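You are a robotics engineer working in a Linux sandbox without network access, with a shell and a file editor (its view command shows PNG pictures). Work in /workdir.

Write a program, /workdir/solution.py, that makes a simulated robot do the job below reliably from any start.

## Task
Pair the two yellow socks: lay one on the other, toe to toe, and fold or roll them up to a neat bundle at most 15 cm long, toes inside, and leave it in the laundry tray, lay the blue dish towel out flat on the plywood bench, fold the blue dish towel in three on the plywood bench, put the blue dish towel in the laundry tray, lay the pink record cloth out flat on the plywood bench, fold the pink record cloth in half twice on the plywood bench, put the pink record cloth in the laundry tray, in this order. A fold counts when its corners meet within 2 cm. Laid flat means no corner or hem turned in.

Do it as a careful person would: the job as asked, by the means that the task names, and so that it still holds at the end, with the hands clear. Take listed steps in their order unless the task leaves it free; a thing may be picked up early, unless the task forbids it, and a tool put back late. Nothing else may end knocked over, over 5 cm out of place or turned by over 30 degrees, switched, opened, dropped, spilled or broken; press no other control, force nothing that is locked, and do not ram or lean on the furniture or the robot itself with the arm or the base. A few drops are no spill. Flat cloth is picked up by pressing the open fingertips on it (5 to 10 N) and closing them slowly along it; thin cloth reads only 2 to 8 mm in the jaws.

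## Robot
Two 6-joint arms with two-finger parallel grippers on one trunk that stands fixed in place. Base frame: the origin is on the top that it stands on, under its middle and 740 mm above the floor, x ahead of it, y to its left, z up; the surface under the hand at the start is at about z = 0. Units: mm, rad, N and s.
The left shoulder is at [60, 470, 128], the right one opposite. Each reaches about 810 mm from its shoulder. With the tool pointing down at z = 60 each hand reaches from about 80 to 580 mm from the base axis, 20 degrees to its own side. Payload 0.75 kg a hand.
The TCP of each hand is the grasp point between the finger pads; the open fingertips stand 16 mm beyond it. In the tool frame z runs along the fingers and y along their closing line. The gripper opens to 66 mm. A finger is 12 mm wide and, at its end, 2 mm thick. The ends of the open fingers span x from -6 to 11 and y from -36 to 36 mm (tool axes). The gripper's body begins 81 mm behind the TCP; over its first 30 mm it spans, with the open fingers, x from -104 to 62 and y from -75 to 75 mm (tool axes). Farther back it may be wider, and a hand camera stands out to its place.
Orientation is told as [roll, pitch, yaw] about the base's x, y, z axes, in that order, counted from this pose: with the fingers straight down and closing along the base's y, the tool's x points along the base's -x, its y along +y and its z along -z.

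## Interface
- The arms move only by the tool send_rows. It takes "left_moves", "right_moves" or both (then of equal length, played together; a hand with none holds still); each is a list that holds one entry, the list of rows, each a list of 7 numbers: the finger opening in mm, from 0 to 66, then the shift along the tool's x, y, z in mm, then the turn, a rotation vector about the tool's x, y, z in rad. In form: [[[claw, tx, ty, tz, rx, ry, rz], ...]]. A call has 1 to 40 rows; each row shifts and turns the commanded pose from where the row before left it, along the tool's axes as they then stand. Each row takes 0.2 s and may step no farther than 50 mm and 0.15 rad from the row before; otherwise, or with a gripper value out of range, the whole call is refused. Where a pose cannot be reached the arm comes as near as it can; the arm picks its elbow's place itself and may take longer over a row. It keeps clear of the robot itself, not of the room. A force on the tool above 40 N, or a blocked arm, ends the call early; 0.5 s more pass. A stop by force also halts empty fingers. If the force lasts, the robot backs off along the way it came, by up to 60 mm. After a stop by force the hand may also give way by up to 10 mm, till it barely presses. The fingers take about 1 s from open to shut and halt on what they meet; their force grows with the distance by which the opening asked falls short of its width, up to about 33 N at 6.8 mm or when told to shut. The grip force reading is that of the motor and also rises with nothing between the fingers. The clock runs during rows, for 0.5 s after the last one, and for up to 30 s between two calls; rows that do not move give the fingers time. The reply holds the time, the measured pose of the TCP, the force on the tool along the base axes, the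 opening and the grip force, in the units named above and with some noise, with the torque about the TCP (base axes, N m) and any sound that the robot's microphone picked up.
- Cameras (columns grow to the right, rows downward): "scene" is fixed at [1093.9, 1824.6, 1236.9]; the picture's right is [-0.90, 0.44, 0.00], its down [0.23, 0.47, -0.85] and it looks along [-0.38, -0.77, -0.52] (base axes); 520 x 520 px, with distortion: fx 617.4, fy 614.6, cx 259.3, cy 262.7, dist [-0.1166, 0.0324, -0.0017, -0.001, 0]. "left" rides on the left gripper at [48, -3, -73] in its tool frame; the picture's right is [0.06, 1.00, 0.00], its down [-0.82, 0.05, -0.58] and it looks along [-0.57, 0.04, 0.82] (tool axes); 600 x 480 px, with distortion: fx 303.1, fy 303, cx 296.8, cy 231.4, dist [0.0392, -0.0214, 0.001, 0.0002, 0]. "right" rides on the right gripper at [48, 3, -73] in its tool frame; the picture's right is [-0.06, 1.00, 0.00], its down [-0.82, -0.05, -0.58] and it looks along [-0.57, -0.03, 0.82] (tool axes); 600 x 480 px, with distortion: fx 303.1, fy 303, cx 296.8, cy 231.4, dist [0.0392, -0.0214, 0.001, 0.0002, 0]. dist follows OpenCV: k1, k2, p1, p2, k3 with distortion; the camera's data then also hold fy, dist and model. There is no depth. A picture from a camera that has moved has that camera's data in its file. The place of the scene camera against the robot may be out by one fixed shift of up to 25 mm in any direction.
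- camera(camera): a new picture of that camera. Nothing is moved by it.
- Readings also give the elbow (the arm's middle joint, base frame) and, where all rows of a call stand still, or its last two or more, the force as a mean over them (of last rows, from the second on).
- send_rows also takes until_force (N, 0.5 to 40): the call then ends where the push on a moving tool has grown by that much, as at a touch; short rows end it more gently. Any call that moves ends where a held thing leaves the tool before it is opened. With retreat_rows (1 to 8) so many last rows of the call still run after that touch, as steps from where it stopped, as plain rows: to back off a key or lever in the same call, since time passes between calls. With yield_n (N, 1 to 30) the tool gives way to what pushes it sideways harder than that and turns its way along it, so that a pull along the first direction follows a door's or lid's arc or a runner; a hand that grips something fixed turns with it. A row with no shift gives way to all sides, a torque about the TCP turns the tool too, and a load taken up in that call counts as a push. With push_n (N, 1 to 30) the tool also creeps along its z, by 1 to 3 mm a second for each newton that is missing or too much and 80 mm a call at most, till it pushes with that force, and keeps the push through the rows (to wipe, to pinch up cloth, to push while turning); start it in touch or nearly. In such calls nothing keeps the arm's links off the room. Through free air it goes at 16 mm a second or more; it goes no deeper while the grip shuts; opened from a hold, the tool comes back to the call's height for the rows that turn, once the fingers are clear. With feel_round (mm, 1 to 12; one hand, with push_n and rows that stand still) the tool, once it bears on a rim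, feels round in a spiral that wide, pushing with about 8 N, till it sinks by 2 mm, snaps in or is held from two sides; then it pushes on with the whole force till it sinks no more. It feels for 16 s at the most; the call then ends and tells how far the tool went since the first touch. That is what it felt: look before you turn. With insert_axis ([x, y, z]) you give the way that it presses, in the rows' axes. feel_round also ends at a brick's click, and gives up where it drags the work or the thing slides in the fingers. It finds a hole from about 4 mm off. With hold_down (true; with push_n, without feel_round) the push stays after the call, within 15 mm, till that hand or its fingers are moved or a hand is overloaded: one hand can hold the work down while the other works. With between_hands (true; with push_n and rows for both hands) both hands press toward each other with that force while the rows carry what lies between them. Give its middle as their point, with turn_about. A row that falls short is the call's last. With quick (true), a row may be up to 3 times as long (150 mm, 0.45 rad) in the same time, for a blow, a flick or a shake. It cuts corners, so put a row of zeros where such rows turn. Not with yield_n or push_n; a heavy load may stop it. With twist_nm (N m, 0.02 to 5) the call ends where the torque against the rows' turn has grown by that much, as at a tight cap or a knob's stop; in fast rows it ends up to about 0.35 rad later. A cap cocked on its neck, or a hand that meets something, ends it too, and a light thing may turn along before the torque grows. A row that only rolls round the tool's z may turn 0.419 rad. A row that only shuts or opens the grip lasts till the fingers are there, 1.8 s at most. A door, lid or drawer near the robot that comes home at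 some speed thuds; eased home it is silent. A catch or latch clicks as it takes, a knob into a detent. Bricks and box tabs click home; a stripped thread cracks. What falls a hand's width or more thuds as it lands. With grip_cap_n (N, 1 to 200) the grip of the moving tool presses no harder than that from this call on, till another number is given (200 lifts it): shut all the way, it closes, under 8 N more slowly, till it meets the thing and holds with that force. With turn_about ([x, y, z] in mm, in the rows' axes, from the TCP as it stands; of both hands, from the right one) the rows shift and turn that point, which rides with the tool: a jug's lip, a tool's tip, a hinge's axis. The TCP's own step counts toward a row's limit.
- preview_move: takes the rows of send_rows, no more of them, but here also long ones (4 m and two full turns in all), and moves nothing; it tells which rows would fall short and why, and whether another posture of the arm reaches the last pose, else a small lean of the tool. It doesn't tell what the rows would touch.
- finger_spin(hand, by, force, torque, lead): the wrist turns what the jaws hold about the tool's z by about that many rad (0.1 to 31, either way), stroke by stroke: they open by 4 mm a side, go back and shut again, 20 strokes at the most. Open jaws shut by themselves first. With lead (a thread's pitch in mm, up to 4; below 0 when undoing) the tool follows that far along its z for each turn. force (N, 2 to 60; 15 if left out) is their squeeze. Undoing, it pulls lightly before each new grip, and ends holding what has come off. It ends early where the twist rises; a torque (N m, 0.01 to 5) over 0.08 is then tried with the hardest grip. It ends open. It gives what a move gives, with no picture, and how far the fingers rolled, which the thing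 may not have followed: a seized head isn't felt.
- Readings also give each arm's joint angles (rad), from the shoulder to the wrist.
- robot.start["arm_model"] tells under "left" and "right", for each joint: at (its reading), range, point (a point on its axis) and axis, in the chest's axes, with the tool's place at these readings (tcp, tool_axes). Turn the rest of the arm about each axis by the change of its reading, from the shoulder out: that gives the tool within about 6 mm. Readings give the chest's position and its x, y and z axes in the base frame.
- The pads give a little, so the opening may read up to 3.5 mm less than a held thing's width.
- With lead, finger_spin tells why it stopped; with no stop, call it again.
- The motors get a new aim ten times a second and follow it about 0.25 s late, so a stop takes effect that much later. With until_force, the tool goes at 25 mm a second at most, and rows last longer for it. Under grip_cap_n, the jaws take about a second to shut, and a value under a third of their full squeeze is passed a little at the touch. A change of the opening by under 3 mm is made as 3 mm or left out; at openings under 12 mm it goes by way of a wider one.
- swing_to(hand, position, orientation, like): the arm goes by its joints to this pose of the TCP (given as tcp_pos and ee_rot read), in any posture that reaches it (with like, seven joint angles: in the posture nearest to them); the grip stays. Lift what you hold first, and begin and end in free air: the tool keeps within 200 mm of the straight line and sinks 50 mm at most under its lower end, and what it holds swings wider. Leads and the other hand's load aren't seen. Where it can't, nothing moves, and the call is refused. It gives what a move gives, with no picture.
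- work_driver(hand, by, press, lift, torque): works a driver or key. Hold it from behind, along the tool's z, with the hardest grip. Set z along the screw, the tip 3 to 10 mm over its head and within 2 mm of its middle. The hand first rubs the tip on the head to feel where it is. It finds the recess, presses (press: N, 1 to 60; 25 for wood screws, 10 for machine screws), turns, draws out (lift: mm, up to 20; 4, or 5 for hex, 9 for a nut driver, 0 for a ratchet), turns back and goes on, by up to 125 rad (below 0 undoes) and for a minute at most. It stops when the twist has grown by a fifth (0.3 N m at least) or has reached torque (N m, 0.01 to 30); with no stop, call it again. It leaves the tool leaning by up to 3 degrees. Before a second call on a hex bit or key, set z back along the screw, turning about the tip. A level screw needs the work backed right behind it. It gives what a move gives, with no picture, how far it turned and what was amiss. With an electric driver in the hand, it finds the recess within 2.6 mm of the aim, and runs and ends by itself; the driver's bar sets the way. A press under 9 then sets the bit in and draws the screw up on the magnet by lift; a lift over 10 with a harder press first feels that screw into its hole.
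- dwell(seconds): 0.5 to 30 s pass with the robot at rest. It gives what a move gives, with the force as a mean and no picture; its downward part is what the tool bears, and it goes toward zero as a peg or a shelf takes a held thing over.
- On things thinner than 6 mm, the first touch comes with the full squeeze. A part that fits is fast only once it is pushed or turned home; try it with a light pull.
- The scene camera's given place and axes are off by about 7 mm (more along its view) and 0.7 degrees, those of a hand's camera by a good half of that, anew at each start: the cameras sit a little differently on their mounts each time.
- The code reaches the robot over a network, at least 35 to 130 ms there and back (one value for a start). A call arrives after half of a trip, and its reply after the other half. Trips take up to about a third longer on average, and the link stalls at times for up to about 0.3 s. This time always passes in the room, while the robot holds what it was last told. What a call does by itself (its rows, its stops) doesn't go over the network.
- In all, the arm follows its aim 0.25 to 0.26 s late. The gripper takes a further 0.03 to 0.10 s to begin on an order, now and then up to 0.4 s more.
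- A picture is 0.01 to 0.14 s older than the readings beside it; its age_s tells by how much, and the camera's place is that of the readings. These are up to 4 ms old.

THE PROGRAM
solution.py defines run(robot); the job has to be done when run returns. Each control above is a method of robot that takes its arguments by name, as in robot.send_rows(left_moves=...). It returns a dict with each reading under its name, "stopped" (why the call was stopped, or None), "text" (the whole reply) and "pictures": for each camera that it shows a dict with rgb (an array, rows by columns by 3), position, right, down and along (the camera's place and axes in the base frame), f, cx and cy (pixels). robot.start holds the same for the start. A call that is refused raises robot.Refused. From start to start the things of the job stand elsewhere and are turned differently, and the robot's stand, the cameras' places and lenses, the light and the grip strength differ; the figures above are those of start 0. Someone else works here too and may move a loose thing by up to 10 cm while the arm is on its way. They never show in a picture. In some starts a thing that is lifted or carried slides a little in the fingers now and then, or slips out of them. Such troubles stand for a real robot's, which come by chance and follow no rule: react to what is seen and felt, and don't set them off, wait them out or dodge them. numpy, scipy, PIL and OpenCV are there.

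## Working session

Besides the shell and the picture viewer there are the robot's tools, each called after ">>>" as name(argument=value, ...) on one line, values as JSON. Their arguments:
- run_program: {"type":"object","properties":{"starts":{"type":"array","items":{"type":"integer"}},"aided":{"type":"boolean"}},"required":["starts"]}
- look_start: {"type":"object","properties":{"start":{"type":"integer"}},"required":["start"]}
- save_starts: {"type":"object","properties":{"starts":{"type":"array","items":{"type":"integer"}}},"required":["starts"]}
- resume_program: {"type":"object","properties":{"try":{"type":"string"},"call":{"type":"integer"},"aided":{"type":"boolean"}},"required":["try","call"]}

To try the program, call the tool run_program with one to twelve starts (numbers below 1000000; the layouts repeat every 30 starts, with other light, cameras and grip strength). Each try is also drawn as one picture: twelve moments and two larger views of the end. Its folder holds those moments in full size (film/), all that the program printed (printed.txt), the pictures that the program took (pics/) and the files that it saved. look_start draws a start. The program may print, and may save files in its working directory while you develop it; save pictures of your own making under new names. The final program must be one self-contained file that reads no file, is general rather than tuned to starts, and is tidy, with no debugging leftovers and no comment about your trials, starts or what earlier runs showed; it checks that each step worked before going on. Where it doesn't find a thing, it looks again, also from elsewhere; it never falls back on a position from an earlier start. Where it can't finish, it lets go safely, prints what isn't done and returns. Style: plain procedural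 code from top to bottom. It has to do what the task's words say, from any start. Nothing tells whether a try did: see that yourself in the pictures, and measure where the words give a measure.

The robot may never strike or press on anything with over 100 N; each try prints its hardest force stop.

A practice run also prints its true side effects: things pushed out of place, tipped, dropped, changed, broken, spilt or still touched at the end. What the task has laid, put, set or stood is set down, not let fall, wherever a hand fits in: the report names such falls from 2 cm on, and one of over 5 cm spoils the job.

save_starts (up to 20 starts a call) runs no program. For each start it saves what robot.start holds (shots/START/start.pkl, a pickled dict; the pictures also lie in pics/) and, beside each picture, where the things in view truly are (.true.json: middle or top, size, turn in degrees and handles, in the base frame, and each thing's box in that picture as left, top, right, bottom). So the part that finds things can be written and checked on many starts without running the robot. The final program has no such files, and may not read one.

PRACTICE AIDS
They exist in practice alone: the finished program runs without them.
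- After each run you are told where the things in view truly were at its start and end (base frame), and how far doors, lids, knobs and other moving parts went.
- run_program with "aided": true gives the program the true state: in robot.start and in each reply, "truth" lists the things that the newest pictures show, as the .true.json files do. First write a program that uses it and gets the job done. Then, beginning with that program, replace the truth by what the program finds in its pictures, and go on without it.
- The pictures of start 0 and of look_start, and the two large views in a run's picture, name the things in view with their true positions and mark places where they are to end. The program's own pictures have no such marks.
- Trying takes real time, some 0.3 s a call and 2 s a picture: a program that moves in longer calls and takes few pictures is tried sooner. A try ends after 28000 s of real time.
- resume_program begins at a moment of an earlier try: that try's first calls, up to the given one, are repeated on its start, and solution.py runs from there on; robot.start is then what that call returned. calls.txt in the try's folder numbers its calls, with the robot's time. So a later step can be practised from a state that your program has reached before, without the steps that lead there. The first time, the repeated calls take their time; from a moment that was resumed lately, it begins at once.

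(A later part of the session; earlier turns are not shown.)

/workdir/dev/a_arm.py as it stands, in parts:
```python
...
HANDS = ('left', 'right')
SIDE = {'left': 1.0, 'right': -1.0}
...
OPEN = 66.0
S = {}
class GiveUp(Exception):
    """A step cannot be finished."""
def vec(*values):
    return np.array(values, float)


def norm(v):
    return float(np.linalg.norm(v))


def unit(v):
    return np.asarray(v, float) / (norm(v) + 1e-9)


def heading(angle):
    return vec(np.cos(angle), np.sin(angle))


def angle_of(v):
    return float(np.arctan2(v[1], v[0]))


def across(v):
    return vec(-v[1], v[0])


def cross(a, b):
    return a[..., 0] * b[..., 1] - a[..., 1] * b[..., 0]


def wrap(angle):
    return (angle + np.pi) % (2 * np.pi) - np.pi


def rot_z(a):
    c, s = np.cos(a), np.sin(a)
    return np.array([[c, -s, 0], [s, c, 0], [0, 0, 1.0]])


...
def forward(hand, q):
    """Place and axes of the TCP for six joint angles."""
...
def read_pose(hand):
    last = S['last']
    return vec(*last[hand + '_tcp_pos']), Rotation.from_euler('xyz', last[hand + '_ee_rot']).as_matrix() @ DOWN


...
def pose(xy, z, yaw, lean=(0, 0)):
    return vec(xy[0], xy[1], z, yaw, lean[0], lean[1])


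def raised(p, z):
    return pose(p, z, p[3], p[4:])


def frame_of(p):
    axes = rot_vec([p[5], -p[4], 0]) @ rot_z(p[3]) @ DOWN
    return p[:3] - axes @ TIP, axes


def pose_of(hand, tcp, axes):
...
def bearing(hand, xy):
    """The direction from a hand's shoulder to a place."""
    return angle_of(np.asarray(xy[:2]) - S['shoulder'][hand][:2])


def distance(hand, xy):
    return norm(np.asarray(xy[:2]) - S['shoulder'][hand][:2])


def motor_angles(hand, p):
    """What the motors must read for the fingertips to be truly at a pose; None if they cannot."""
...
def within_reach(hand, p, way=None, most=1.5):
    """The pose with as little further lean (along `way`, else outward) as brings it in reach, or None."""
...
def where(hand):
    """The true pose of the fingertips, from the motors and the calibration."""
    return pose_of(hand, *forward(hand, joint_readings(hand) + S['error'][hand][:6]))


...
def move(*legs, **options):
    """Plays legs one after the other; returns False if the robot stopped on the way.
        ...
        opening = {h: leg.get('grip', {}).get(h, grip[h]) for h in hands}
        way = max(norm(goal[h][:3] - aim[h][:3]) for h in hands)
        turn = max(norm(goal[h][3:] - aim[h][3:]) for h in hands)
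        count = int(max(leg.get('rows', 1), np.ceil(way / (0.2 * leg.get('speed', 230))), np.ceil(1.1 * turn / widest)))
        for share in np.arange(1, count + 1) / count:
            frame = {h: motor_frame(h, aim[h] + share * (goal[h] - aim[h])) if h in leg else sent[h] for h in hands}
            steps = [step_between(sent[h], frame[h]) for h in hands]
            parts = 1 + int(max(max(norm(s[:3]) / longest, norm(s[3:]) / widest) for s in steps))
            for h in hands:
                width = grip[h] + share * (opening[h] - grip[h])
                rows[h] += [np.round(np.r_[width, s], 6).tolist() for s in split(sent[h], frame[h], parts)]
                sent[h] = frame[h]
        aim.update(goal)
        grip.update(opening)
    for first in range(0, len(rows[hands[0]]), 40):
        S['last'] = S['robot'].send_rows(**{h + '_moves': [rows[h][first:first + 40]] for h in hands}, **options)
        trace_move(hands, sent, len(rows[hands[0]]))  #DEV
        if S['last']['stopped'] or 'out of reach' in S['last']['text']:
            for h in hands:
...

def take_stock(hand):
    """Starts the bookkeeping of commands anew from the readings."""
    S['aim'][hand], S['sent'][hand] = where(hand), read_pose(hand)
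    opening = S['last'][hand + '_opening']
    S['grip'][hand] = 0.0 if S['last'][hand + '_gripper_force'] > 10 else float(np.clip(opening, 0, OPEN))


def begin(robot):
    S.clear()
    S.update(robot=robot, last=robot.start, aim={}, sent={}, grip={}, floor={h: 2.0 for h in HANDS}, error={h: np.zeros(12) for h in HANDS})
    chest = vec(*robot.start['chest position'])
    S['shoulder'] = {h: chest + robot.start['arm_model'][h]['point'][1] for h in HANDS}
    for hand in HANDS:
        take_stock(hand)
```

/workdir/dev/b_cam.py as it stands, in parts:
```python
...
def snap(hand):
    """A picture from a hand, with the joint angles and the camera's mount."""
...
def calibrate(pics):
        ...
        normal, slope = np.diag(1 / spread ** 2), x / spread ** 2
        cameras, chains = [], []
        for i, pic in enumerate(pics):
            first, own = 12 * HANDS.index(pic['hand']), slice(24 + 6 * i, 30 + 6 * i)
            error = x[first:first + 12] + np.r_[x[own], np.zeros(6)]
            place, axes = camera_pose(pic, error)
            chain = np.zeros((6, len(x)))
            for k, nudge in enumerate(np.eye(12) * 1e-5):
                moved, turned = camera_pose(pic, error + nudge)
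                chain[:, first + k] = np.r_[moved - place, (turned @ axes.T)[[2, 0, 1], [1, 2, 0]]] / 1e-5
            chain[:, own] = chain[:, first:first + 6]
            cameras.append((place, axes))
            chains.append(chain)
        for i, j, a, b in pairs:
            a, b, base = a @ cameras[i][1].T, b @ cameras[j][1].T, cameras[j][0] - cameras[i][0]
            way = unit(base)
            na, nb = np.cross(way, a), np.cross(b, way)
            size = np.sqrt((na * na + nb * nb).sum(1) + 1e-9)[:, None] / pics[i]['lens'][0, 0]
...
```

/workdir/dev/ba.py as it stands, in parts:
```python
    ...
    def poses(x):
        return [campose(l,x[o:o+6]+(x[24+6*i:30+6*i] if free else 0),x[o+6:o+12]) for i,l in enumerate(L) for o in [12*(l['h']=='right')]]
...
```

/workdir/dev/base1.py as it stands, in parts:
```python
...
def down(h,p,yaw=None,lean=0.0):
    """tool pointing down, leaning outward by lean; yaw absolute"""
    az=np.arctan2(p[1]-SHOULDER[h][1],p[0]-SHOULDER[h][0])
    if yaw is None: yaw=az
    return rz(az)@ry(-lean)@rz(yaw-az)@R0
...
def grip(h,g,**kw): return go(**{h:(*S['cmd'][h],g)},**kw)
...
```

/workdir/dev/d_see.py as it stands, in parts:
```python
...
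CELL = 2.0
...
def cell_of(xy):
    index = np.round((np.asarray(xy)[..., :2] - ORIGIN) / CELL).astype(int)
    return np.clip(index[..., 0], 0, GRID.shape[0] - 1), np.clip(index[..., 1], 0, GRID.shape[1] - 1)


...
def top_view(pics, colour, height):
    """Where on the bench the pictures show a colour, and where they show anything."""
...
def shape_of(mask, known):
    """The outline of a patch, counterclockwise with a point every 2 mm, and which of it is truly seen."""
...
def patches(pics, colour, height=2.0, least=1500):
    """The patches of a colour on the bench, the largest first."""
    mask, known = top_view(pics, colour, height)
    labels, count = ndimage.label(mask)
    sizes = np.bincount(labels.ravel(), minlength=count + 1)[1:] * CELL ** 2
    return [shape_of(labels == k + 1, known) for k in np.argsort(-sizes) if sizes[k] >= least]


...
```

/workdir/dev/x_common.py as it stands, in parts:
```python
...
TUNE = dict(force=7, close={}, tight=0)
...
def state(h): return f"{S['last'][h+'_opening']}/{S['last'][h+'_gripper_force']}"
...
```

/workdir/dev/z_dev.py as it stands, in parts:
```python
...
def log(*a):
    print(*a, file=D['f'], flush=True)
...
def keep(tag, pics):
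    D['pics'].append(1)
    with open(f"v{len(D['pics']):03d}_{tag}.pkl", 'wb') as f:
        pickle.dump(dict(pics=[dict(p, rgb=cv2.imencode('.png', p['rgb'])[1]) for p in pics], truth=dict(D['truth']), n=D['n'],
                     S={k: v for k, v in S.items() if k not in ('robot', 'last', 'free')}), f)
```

View /workdir/pics/v.png

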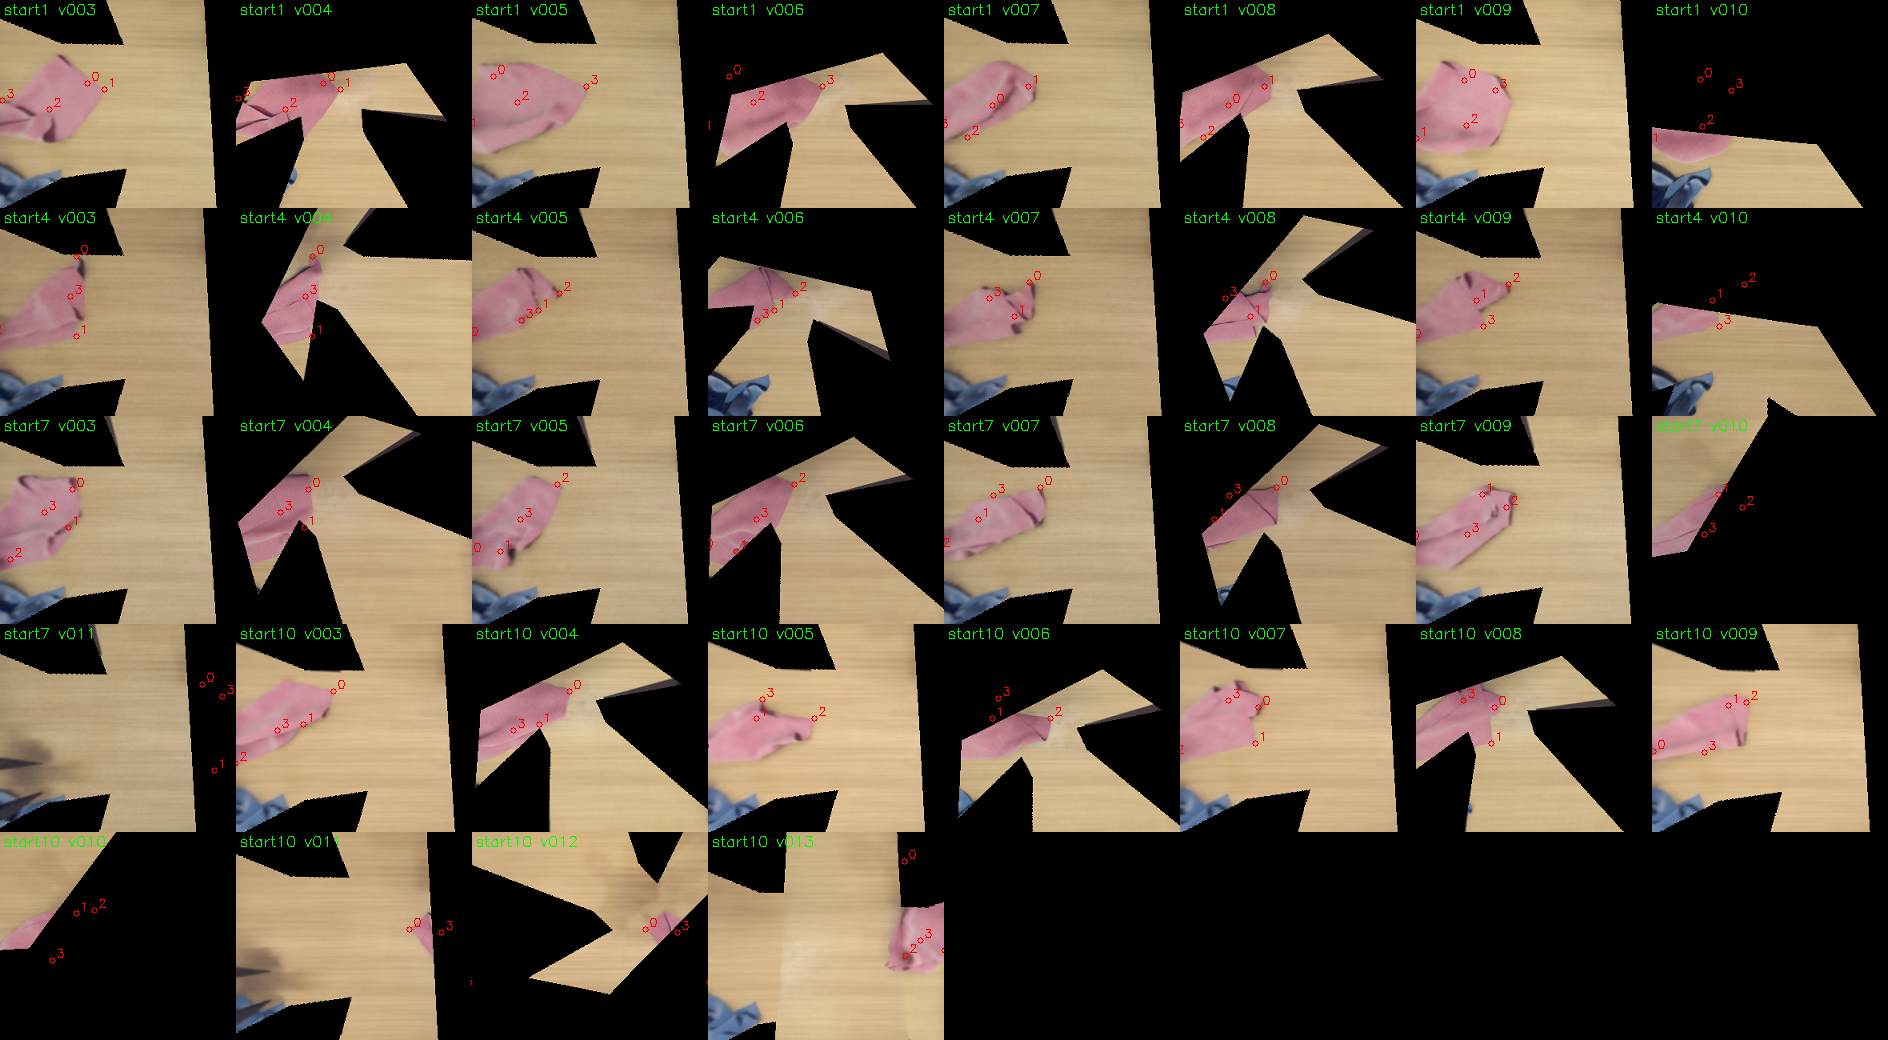

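```bash
cd /workdir; cp solution.py dev/old_x4_solution.py; cat > solution.py <<'E'
import time
def run(robot):
    a = time.time()
    robot.dwell(seconds=6)
    print('wall', round(a % 10000), round(time.time() % 10000))
E
```

```text
(no output)
```

>>> run_program(starts=[0], aided=true)

```text
start 0: the program ran to its end; ended at 7 s after 1 calls; force stops 0; side effects: none; picture: runs/011_start0/film.png
truly, at the start (base frame, mm): wash tray top [488.0, 440.0, 4.0], turned 85.0 degrees; yellow sock middle [526.0, 7.0, 3.0], its own corners (two of the hem, then the upper outer ends) [[625.0, -149.0, 7.0], [449.0, -27.0, 2.0], [474.0, 195.0, 3.0], [548.0, 182.0, 6.0]], the middle of its top edge [546.0, -15.0, 3.0], 100% lying open; yellow sock middle [224.0, 130.0, 14.0], its own corners (two of the hem, then the upper outer ends) [[176.0, 158.0, 8.0], [275.0, 104.0, 1.0], [292.0, 151.0, 2.0], [279.0, 89.0, 13.0]], the middle of its top edge [192.0, 120.0, 22.0], 37% lying open; blue dish towel middle [578.0, -303.0, 24.0], its own corners [[550.0, -447.0, 1.0], [510.0, -336.0, 1.0], [518.0, -180.0, 1.0], [544.0, -315.0, 45.0]], 21% lying open; plywood bench top [310.0, 50.0, 0.0], turned 90.0 degrees; pink record cloth middle [371.0, -283.0, 16.0], its own corners [[416.0, -369.0, 1.0], [390.0, -295.0, 1.0], [405.0, -178.0, 1.0], [388.0, -298.0, 36.0]], 28% lying open; laundry tray middle [488.0, 440.0, 18.0], turned 85.0 degrees
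truly, at the end (base frame, mm): wash tray top [488.0, 440.0, 4.0], turned 85.0 degrees; yellow sock middle [526.0, 7.0, 3.0], its own corners (two of the hem, then the upper outer ends) [[625.0, -149.0, 7.0], [449.0, -27.0, 2.0], [474.0, 195.0, 3.0], [548.0, 182.0, 6.0]], the middle of its top edge [546.0, -15.0, 3.0], 100% lying open; yellow sock middle [224.0, 130.0, 14.0], its own corners (two of the hem, then the upper outer ends) [[176.0, 158.0, 8.0], [275.0, 104.0, 1.0], [292.0, 151.0, 2.0], [279.0, 89.0, 13.0]], the middle of its top edge [192.0, 120.0, 22.0], 37% lying open; blue dish towel middle [578.0, -303.0, 24.0], its own corners [[550.0, -447.0, 1.0], [510.0, -336.0, 1.0], [518.0, -180.0, 1.0], [544.0, -315.0, 45.0]], 21% lying open; plywood bench top [310.0, 50.0, 0.0], turned 90.0 degrees; pink record cloth middle [371.0, -283.0, 16.0], its own corners [[416.0, -369.0, 1.0], [390.0, -295.0, 1.0], [405.0, -178.0, 1.0], [388.0, -298.0, 36.0]], 28% lying open; laundry tray middle [488.0, 440.0, 18.0], turned 85.0 degrees
wall 894 908
```

>>> run_program(starts=[1], aided=true)

```text
start 1: the program ran to its end; ended at 7 s after 1 calls; force stops 0; side effects: none; picture: runs/012_start1/film.png
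truly, at the start (base frame, mm): wash tray top [484.0, 447.0, 4.0], turned 89.0 degrees; yellow sock middle [315.0, 64.0, 3.0], its own corners (two of the hem, then the upper outer ends) [[381.0, -108.0, 6.0], [232.0, 45.0, 2.0], [302.0, 258.0, 2.0], [372.0, 230.0, 6.0]], the middle of its top edge [330.0, 37.0, 2.0], 100% lying open; yellow sock middle [182.0, 188.0, 14.0], its own corners (two of the hem, then the upper outer ends) [[134.0, 213.0, 8.0], [235.0, 166.0, 1.0], [249.0, 213.0, 2.0], [240.0, 151.0, 13.0]], the middle of its top edge [151.0, 176.0, 22.0], 38% lying open; blue dish towel middle [578.0, -303.0, 24.0], its own corners [[550.0, -447.0, 1.0], [510.0, -336.0, 1.0], [518.0, -180.0, 1.0], [544.0, -315.0, 45.0]], 21% lying open; plywood bench top [310.0, 50.0, 0.0], turned 90.0 degrees; pink record cloth middle [273.0, -266.0, 16.0], its own corners [[313.0, -353.0, 1.0], [290.0, -291.0, 1.0], [306.0, -155.0, 1.0], [298.0, -281.0, 20.0]], 26% lying open; laundry tray middle [484.0, 447.0, 18.0], turned 89.0 degrees
truly, at the end (base frame, mm): wash tray top [484.0, 447.0, 4.0], turned 89.0 degrees; yellow sock middle [315.0, 64.0, 3.0], its own corners (two of the hem, then the upper outer ends) [[381.0, -108.0, 6.0], [232.0, 45.0, 2.0], [302.0, 258.0, 2.0], [372.0, 230.0, 6.0]], the middle of its top edge [330.0, 37.0, 2.0], 100% lying open; yellow sock middle [182.0, 188.0, 14.0], its own corners (two of the hem, then the upper outer ends) [[134.0, 213.0, 8.0], [235.0, 166.0, 1.0], [249.0, 213.0, 2.0], [240.0, 151.0, 13.0]], the middle of its top edge [151.0, 176.0, 22.0], 38% lying open; blue dish towel middle [578.0, -303.0, 24.0], its own corners [[550.0, -447.0, 1.0], [510.0, -336.0, 1.0], [518.0, -180.0, 1.0], [544.0, -315.0, 45.0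]], 21% lying open; plywood bench top [310.0, 50.0, 0.0], turned 90.0 degrees; pink record cloth middle [273.0, -266.0, 16.0], its own corners [[313.0, -353.0, 1.0], [290.0, -291.0, 1.0], [306.0, -155.0, 1.0], [298.0, -281.0, 20.0]], 26% lying open; laundry tray middle [484.0, 447.0, 18.0], turned 89.0 degrees
wall 979 995
```

```bash
cd /workdir/dev; cp c_hand.py old_c_hand.py
python3 - <<'E'
import re
s=open('a_arm.py').read()
s=s.replace("""            for h in hands:
                take_stock(h)
            return False""","""            for h in hands:
                take_stock(h, 0 in (S['grip'][h], grip[h]))
            return False""")
s=s.replace('''def take_stock(hand):
    """Starts the bookkeeping of commands anew from the readings."""
    S['aim'][hand], S['sent'][hand] = where(hand), read_pose(hand)
    opening = S['last'][hand + '_opening']
    S['grip'][hand] = 0.0 if S['last'][hand + '_gripper_force'] > 10 else float(np.clip(opening, 0, OPEN))''','''def take_stock(hand, told_to_shut=False):
    """Starts the bookkeeping of commands anew from the readings."""
    S['aim'][hand], S['sent'][hand] = where(hand), read_pose(hand)
    opening = S['last'][hand + '_opening']
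    S['grip'][hand] = 0.0 if told_to_shut and opening < 24 else float(np.clip(opening, 0.1, OPEN))''')
s=s.replace('''def rot_z(a):''','''def turned(v, angle):
    return rot_z(angle)[:2, :2] @ v


def rot_z(a):''')
s=s.replace('''def frame_of(p):''','''def shifted(p, by):
    return pose(p[:2] + by, p[2], p[3], p[4:])


def frame_of(p):''')
s=s.replace("""    S.update(robot=robot, last=robot.start, aim={}, sent={}, grip={}, floor={h: 2.0 for h in HANDS}, error={h: np.zeros(12) for h in HANDS})""",
"""    S.update(robot=robot, last=robot.start, aim={}, sent={}, grip={}, doubted=False,
             floor={h: 2.0 for h in HANDS}, error={h: np.zeros(12) for h in HANDS})""")
open('a_arm.py','w').write(s)
s=open('b_cam.py').read()
s=s.replace("moved, turned = camera_pose","moved, tilted = camera_pose").replace("(turned @ axes.T)","(tilted @ axes.T)")
open('b_cam.py','w').write(s)
s=open('d_see.py').read()
s=s.replace("""    return [shape_of(labels == k + 1, known) for k in np.argsort(-sizes) if sizes[k] >= least]""",
"""    return [dict(shape_of(labels == k + 1, known), colour=colour, height=height, all=mask)
            for k in np.argsort(-sizes) if sizes[k] >= least]""")
s+='''

def box_of(shape, way):
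    """A four-sided fit to an outline: box[i, j] is the corner at end i along `way` and on side j across it."""
    line = shape['line']
    slant = np.radians(cv2.minAreaRect(line.astype(np.float32))[2])
    ahead = heading(angle_of(way) + wrap(4 * (slant - angle_of(way))) / 4)
    local = line @ np.c_[ahead, across(ahead)]
    low, high = local.min(0), local.max(0)
    local = (2 * local - low - high) / (high - low)
    sides = {}
    for axis in (0, 1):
        for end in (0, 1):
            on_side = (np.abs(local[:, 1 - axis]) < 0.72) & (local[:, axis] * (2 * end - 1) > 0)
            fit = cv2.fitLine(line[on_side].astype(np.float32), cv2.DIST_L1, 0, 0.01, 0.01).ravel().astype(float)
            sides[axis, end] = fit[2:], fit[:2]
    box = np.zeros((2, 2, 2))
    for i, j in np.ndindex(2, 2):
        (a, u), (b, v) = sides[0, i], sides[1, j]
        box[i, j] = a + u * cross(b - a, v) / cross(u, v)
    return box


def sides_of(box):
    """The two lengths and the two widths of a box."""
    return np.linalg.norm(box[1] - box[0], axis=1), np.linalg.norm(box[:, 1] - box[:, 0], axis=1)


def drift(shape, pic, at):
    """How far a picture shows the outline near a place from where it was; None if it is not there any more."""
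    mask, known = top_view([pic], shape['colour'], shape['height'])
    i, j = cell_of(at)
    new, old = (np.pad((2.0 * m - 1) * k, size)[i:i + 2 * size + 1, j:j + 2 * size + 1].astype(np.float32)
                for m, k, size in ((mask, known, 35), (shape['all'], 1, 48)))
    shifts = np.stack(np.mgrid[13:-14:-1, 13:-14:-1], -1) * CELL
    fit = cv2.matchTemplate(old, new, cv2.TM_CCORR) / max(np.abs(new).sum(), 1) - 1e-4 * (shifts ** 2).sum(-1)
    best = shifts[np.unravel_index(fit.argmax(), fit.shape)]
    log('    drift', pic['hand'], best, round(float(fit.max()), 2))  #DEV
    return best if fit.max() > 0.75 and norm(best) < 22 else None
'''
open('d_see.py','w').write(s)
E
cat > c_hand.py <<'E'

# ---------------------------------------------------------------- going places and looking

SURVEY = [(0.15, -0.15, 1.45, 0, 1.85, 0.15), (0.2, -0.5, 2.0, 0, 1.2, -0.3), (0.7, 0.1, 1.5, 0, 1.55, 0.6),
          (0.5, 0.1, 0.9, 0, 2.1, -0.8), (0.85, 0.15, 0.65, 0, 2.05, 0), (0.6, 0.35, 0.9, 0, 1.9, 0.9),
          (0.6, 0.12, 0.92, 0.7, 1.87, 0.98)]
FAST = 480


def other(hand):
    return HANDS[1 - HANDS.index(hand)]


def posture(hand, q):
    """The pose for joint angles of the right arm, mirrored for the left."""
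    return pose_of(hand, *forward(hand, np.array(q) * ([-1, 1, 1, -1, 1, -1] if hand == 'left' else 1)))


def stance(hand, xy, yaw, lean=(0, 0), facing=None):
    """A pose on the bench, in reach, with the closing line level and as nearly square to `yaw` as can be.

    Of the two ways round it takes the one nearer to `facing`, and of `lean` the part that keeps the line level.
    """
    out = bearing(hand, xy)
    spare = 18 * heading(out)
    for share in np.linspace(1, 0, 11):
        ahead = out + share * wrap(2 * (yaw - out)) / 2
        way, behind = heading(ahead), out + wrap(ahead + np.pi - out)
        turn = behind if facing is not None and np.cos(ahead - facing) < 0 and abs(behind - out) < 2.6 else ahead
        found = within_reach(hand, pose(xy + spare, 0, turn, way * (way @ lean)), way, 1 - 0.25 * share - way @ lean)
        if found is not None:
            return shifted(found, -spare)
    raise GiveUp('the %s hand cannot reach %s' % (hand, np.round(xy)))


def rest(hand):
    return pose((270, SIDE[hand] * 440), 260, -SIDE[hand] * 0.3)


def travel(goals):
    """Takes empty hands up and over to their poses; a hand that has none goes to rest if it is in the way."""
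    goals = dict(goals)
    for hand in HANDS:
        if hand not in goals and norm(S['aim'][hand][:2] - goals[other(hand)][:2]) < 420:
            goals[hand] = rest(hand)
    for attempt in range(4):
        up = {h: raised(S['aim'][h], 110) for h in goals if S['aim'][h][2] < 100}
        legs = [{**up, 'speed': 350}] if up else []
        if attempt > 1:
            legs.append({h: rest(h) for h in HANDS})
        if move(*legs, {**goals, 'grip': {h: OPEN for h in goals}, 'speed': FAST}, {'rows': 1}):
            return
    raise GiveUp('a hand was stopped on its way')


def look(goals):
    travel(goals)
    pics = [snap(h) for h in goals]
    keep('look', pics)  #DEV
    return pics


def survey():
    """Pictures of the whole bench, from poses that differ enough to calibrate on."""
    pics = []
    for q in SURVEY:
        travel({h: posture(h, q) for h in HANDS})
        pics += [snap(h) for h in HANDS]
    return pics


def overview(y=0.0):
    """Pictures of a strip of the bench, 40 cm wide and from front to back."""
    return look({h: pose((370, y + SIDE[h] * 215), 340, -SIDE[h] * np.pi / 2, (0.08, -SIDE[h] * 0.17)) for h in HANDS})


def look_at(*places, far=320):
    """Pictures of places from above, each by the nearer hand."""
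    pics, goals = [], {}
    for xy in places:
        hand = min(HANDS, key=lambda h: distance(h, xy))
        out = bearing(hand, xy)
        xy = S['shoulder'][hand][:2] + np.clip(distance(hand, xy), 260, 800) * heading(out)
        for lean in np.arange(0, 1.3, 0.05):
            goal = pose(xy - (35 + far * np.sin(lean)) * heading(out), far * np.cos(lean), out, lean * heading(out))
            goal[0] = max(goal[0], 170)
            if motor_angles(hand, goal) is not None:
                break
        if hand in goals or any(norm(goal[:2] - p[:2]) < 300 for p in goals.values()):
            pics, goals = pics + look(goals), {}
        goals[hand] = goal
    return pics + look(goals)


def find(colour, pics, height=2.0, most=1):
    """The largest patches of a colour; takes more pictures till they are found and seen all round."""
    for attempt in range(6):
        found = patches(pics, colour, height)[:most]
        if not found:
            pics = survey()
            continue
        hidden = [(s['line'][~s['seen']], s['centre']) for s in found if (~s['seen']).sum() > 8]
        if not hidden or attempt > 3:
            keep('find', pics)  #DEV
            return found
        points, centre = hidden[0]
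        first = points[np.random.default_rng(attempt).integers(len(points))]
        place = points[np.linalg.norm(points - first, axis=1) < 120].mean(0)
        pics = pics + look_at(place + 40 * unit(place - centre))
    raise GiveUp('nothing %s is to be seen' % colour)


# ---------------------------------------------------------------- pinching, carrying and letting go

def holds(hand):
    return S['grip'][hand] == 0 and S['last'][hand + '_opening'] > 0.4


def press(targets, above):
    """Sets the fingertips down on their places with a light force."""
    move({**{h: raised(p, above + S['floor'][h]) for h, p in targets.items()}, 'speed': 300})
    aims = {h: shifted(p, (p - where(h))[:2] - 3 * heading(bearing(h, p))) for h, p in targets.items()}
    depth = {h: S['floor'][h] - 6 + targets[h][2] for h in targets}
    for attempt in range(6):
        move({**{h: raised(aims[h], depth[h]) for h in targets}, 'speed': 100}, {'rows': 1})
        light = [h for h in targets if S['last'][h + '_contact_force'][2] < 7]
        if not light:
            break
        for h in light:
            depth[h] -= 4
    for h in targets:
        S['floor'][h] = float(np.clip(where(h)[2] - targets[h][2], -10, 8))


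def pinch(targets, inward, opening, top):
    """Sets one finger of each hand on its target and sweeps the cloth up against it with the other."""
    sweep = {h: opening / 2 * across(heading(p[3])) * np.sign(across(heading(p[3])) @ inward[h]) for h, p in targets.items()}
    starts = {h: shifted(p, -sweep[h]) for h, p in targets.items()}
    move({**{h: raised(p, top + 60) for h, p in starts.items()}, 'grip': {h: opening for h in targets}, 'speed': FAST})
    press(starts, top + 16)
    info = {h: f"err={(where(h) - starts[h])[:2].round(0)} z={where(h)[2]:.0f} F={S['last'][h + '_contact_force'][2]}" for h in targets}  #DEV
    t = S['last']['time_s']  #DEV
    if not TUNE['sweep']: sweep = {h: 0 * v for h, v in sweep.items()}; targets = starts  #DEV
    shut = {h: shifted(S['aim'][h], sweep[h]) for h in targets}
    lifted = {h: raised(p, p[2] + S['floor'][h] + 30) for h, p in targets.items()}
    closed = {h: 0 for h in targets}
    if not move({**shut, 'grip': closed, 'rows': 6}, {'rows': 2}, {**lifted, 'speed': 60}, {'rows': 1}):
        move({'grip': closed}, {**lifted, 'speed': 60})
    log('RES pinch', opening, f"dt={S['last']['time_s'] - t:.1f}", {h: info[h] + f' -> {state(h)} off={(where(h) - targets[h])[:2].round(0)}' for h in targets})  #DEV
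    return all(holds(h) for h in targets)


def take(shape, grips, opening=52, top=0, floor=0, turn=None):
    """Looks closely once more and pinches a thing; returns whether every hand has it.

    A grip is the place for the fingertips and the way from the thing's edge to it. Two hands lean toward
    each other, and are turned so that they can go on to turn by `turn` together.
    """
    targets = {}
    for hand, (at, inward) in grips.items():
        lean = 0.18 * unit(grips[other(hand)][0] - at) if len(grips) == 2 else vec(0, 0)
        facing = None if turn is None else angle_of(heading(bearing(hand, at)) + heading(-SIDE[hand] - turn))
        targets[hand] = raised(stance(hand, at, angle_of(inward) + np.pi / 2, lean, facing), floor)
    pics = look({h: raised(p, 150 + top) for h, p in targets.items()})
    drifts = {pic['hand']: drift(shape, pic, grips[pic['hand']][0]) for pic in pics}
    S['doubted'] = not S['doubted'] and any(d is None for d in drifts.values())
    if S['doubted']:
        return False
    targets = {h: shifted(p, vec(0, 0) if drifts[h] is None else drifts[h]) for h, p in targets.items()}
    if pinch(targets, {h: grips[h][1] for h in grips}, opening, top):
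        return True
    put_down(grips)
    return False


def carry(*legs):
    """Moves with cloth in the hands; returns False as soon as a hand has lost it or cannot go on."""
    hands = [h for h in HANDS if any(h in leg for leg in legs)]
    for attempt in range(4):
        if not all(holds(h) for h in hands):
            break
        if move(*legs):
            return all(holds(h) for h in hands)
        gaps = [sum(norm(leg[h][:3] - S['aim'][h][:3]) for h in hands if h in leg) or np.inf for leg in legs]
        legs = legs[int(np.argmin(gaps)):]
    return False


def let_go(hands, wipe=None, opening=26):
    """Opens the fingers and draws them off, first along the bench by `wipe` to lay the held end down."""
    ends = {h: shifted(S['aim'][h], vec(0, 0) if wipe is None else wipe) for h in hands}
    legs = [{'grip': {h: opening for h in hands}}]
    if wipe is not None and norm(wipe) > 0:
        legs.append({**ends, 'speed': 120})
    legs.append({**{h: raised(ends[h], ends[h][2] + 70) for h in hands}, 'speed': 200})
    for attempt in range(3):
        if move(*legs):
            break


def put_down(hands):
    """Lowers whatever the hands still hold where they are, and lets go."""
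    low = {h: raised(S['aim'][h], min(S['aim'][h][2], 45)) for h in hands if holds(h)}
    if low:
        move({**low, 'speed': 150})
    let_go(hands, opening=50)


def set_down(goals):
    """Brings held cloth the last bit down to its place, making up for the sag of the arms."""
    miss = {h: np.r_[(where(h) - S['aim'][h])[:3], 0, 0, 0] for h in goals}
    return carry({**{h: raised(p, p[2] + S['floor'][h]) - miss[h] for h, p in goals.items()}, 'speed': 100})


def hoist(goals):
    """The legs that take held cloth to the poses, rising first; two hands keep their distance while they turn."""
    legs = []
    for share, rise in ((0.1, 0.45), (0.35, 0.85), (0.68, 1), (1, 1)):
        leg = {h: S['aim'][h] + vec(share, share, rise, share, share, share) * (p - S['aim'][h]) for h, p in goals.items()}
        if len(leg) == 2:
            before, span, after = ((poses['left'] - poses['right'])[:2] for poses in (S['aim'], leg, goals))
            short = (1 - share) * norm(before) + share * norm(after) - norm(span)
            leg = {h: shifted(p, SIDE[h] * short / 2 * unit(span)) for h, p in leg.items()}
        legs.append({**leg, 'speed': 330})
    return legs


def spread(places, run, hang, wipe=0, opening=26):
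    """Lets held cloth hang, then lays it out by sinking along `run` to the places, and lets go."""
    def stage(share, z):
        return {h: raised(shifted(p, (share - 1) * run), p[2] + z) for h, p in places.items()}
    done = carry(*hoist(stage(0, hang + 35)), {'rows': 2}, stage(0.24, 0.93 * hang), stage(0.57, 0.6 * hang),
                 stage(1 - 35 / norm(run), min(48, 0.4 * hang)), stage(1 - 10 / norm(run), 18)) and set_down(places)
    if done:
        let_go(places, wipe * unit(run), opening)
    else:
        put_down(places)
    return done


def flip(places, wipe=0, opening=26):
    """Folds the held edge over to the places, along a path on which the cloth hangs without pulling."""
    starts = dict(S['aim'])
    travel_by = np.mean([(places[h] - starts[h])[:2] for h in places], 0)
    half = norm(travel_by) / 2
    legs = [{**{h: raised(starts[h] + share * (p - starts[h]), p[2] + 18 + rise * half) for h, p in places.items()}, 'speed': 170}
            for share, rise in ((0.12, 0.25), (0.36, 0.64), (0.5, 0.7), (0.66, 0.58), (0.95, 0.05))]
    done = carry(*legs) and set_down(places)
    log('RES flip', {h: (where(h) - p)[:3].round(0) for h, p in places.items()})  #DEV
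    if done:
        let_go(places, wipe * unit(travel_by), opening)
    else:
        put_down(places)
    return done
E
```

```text
(no output)
```

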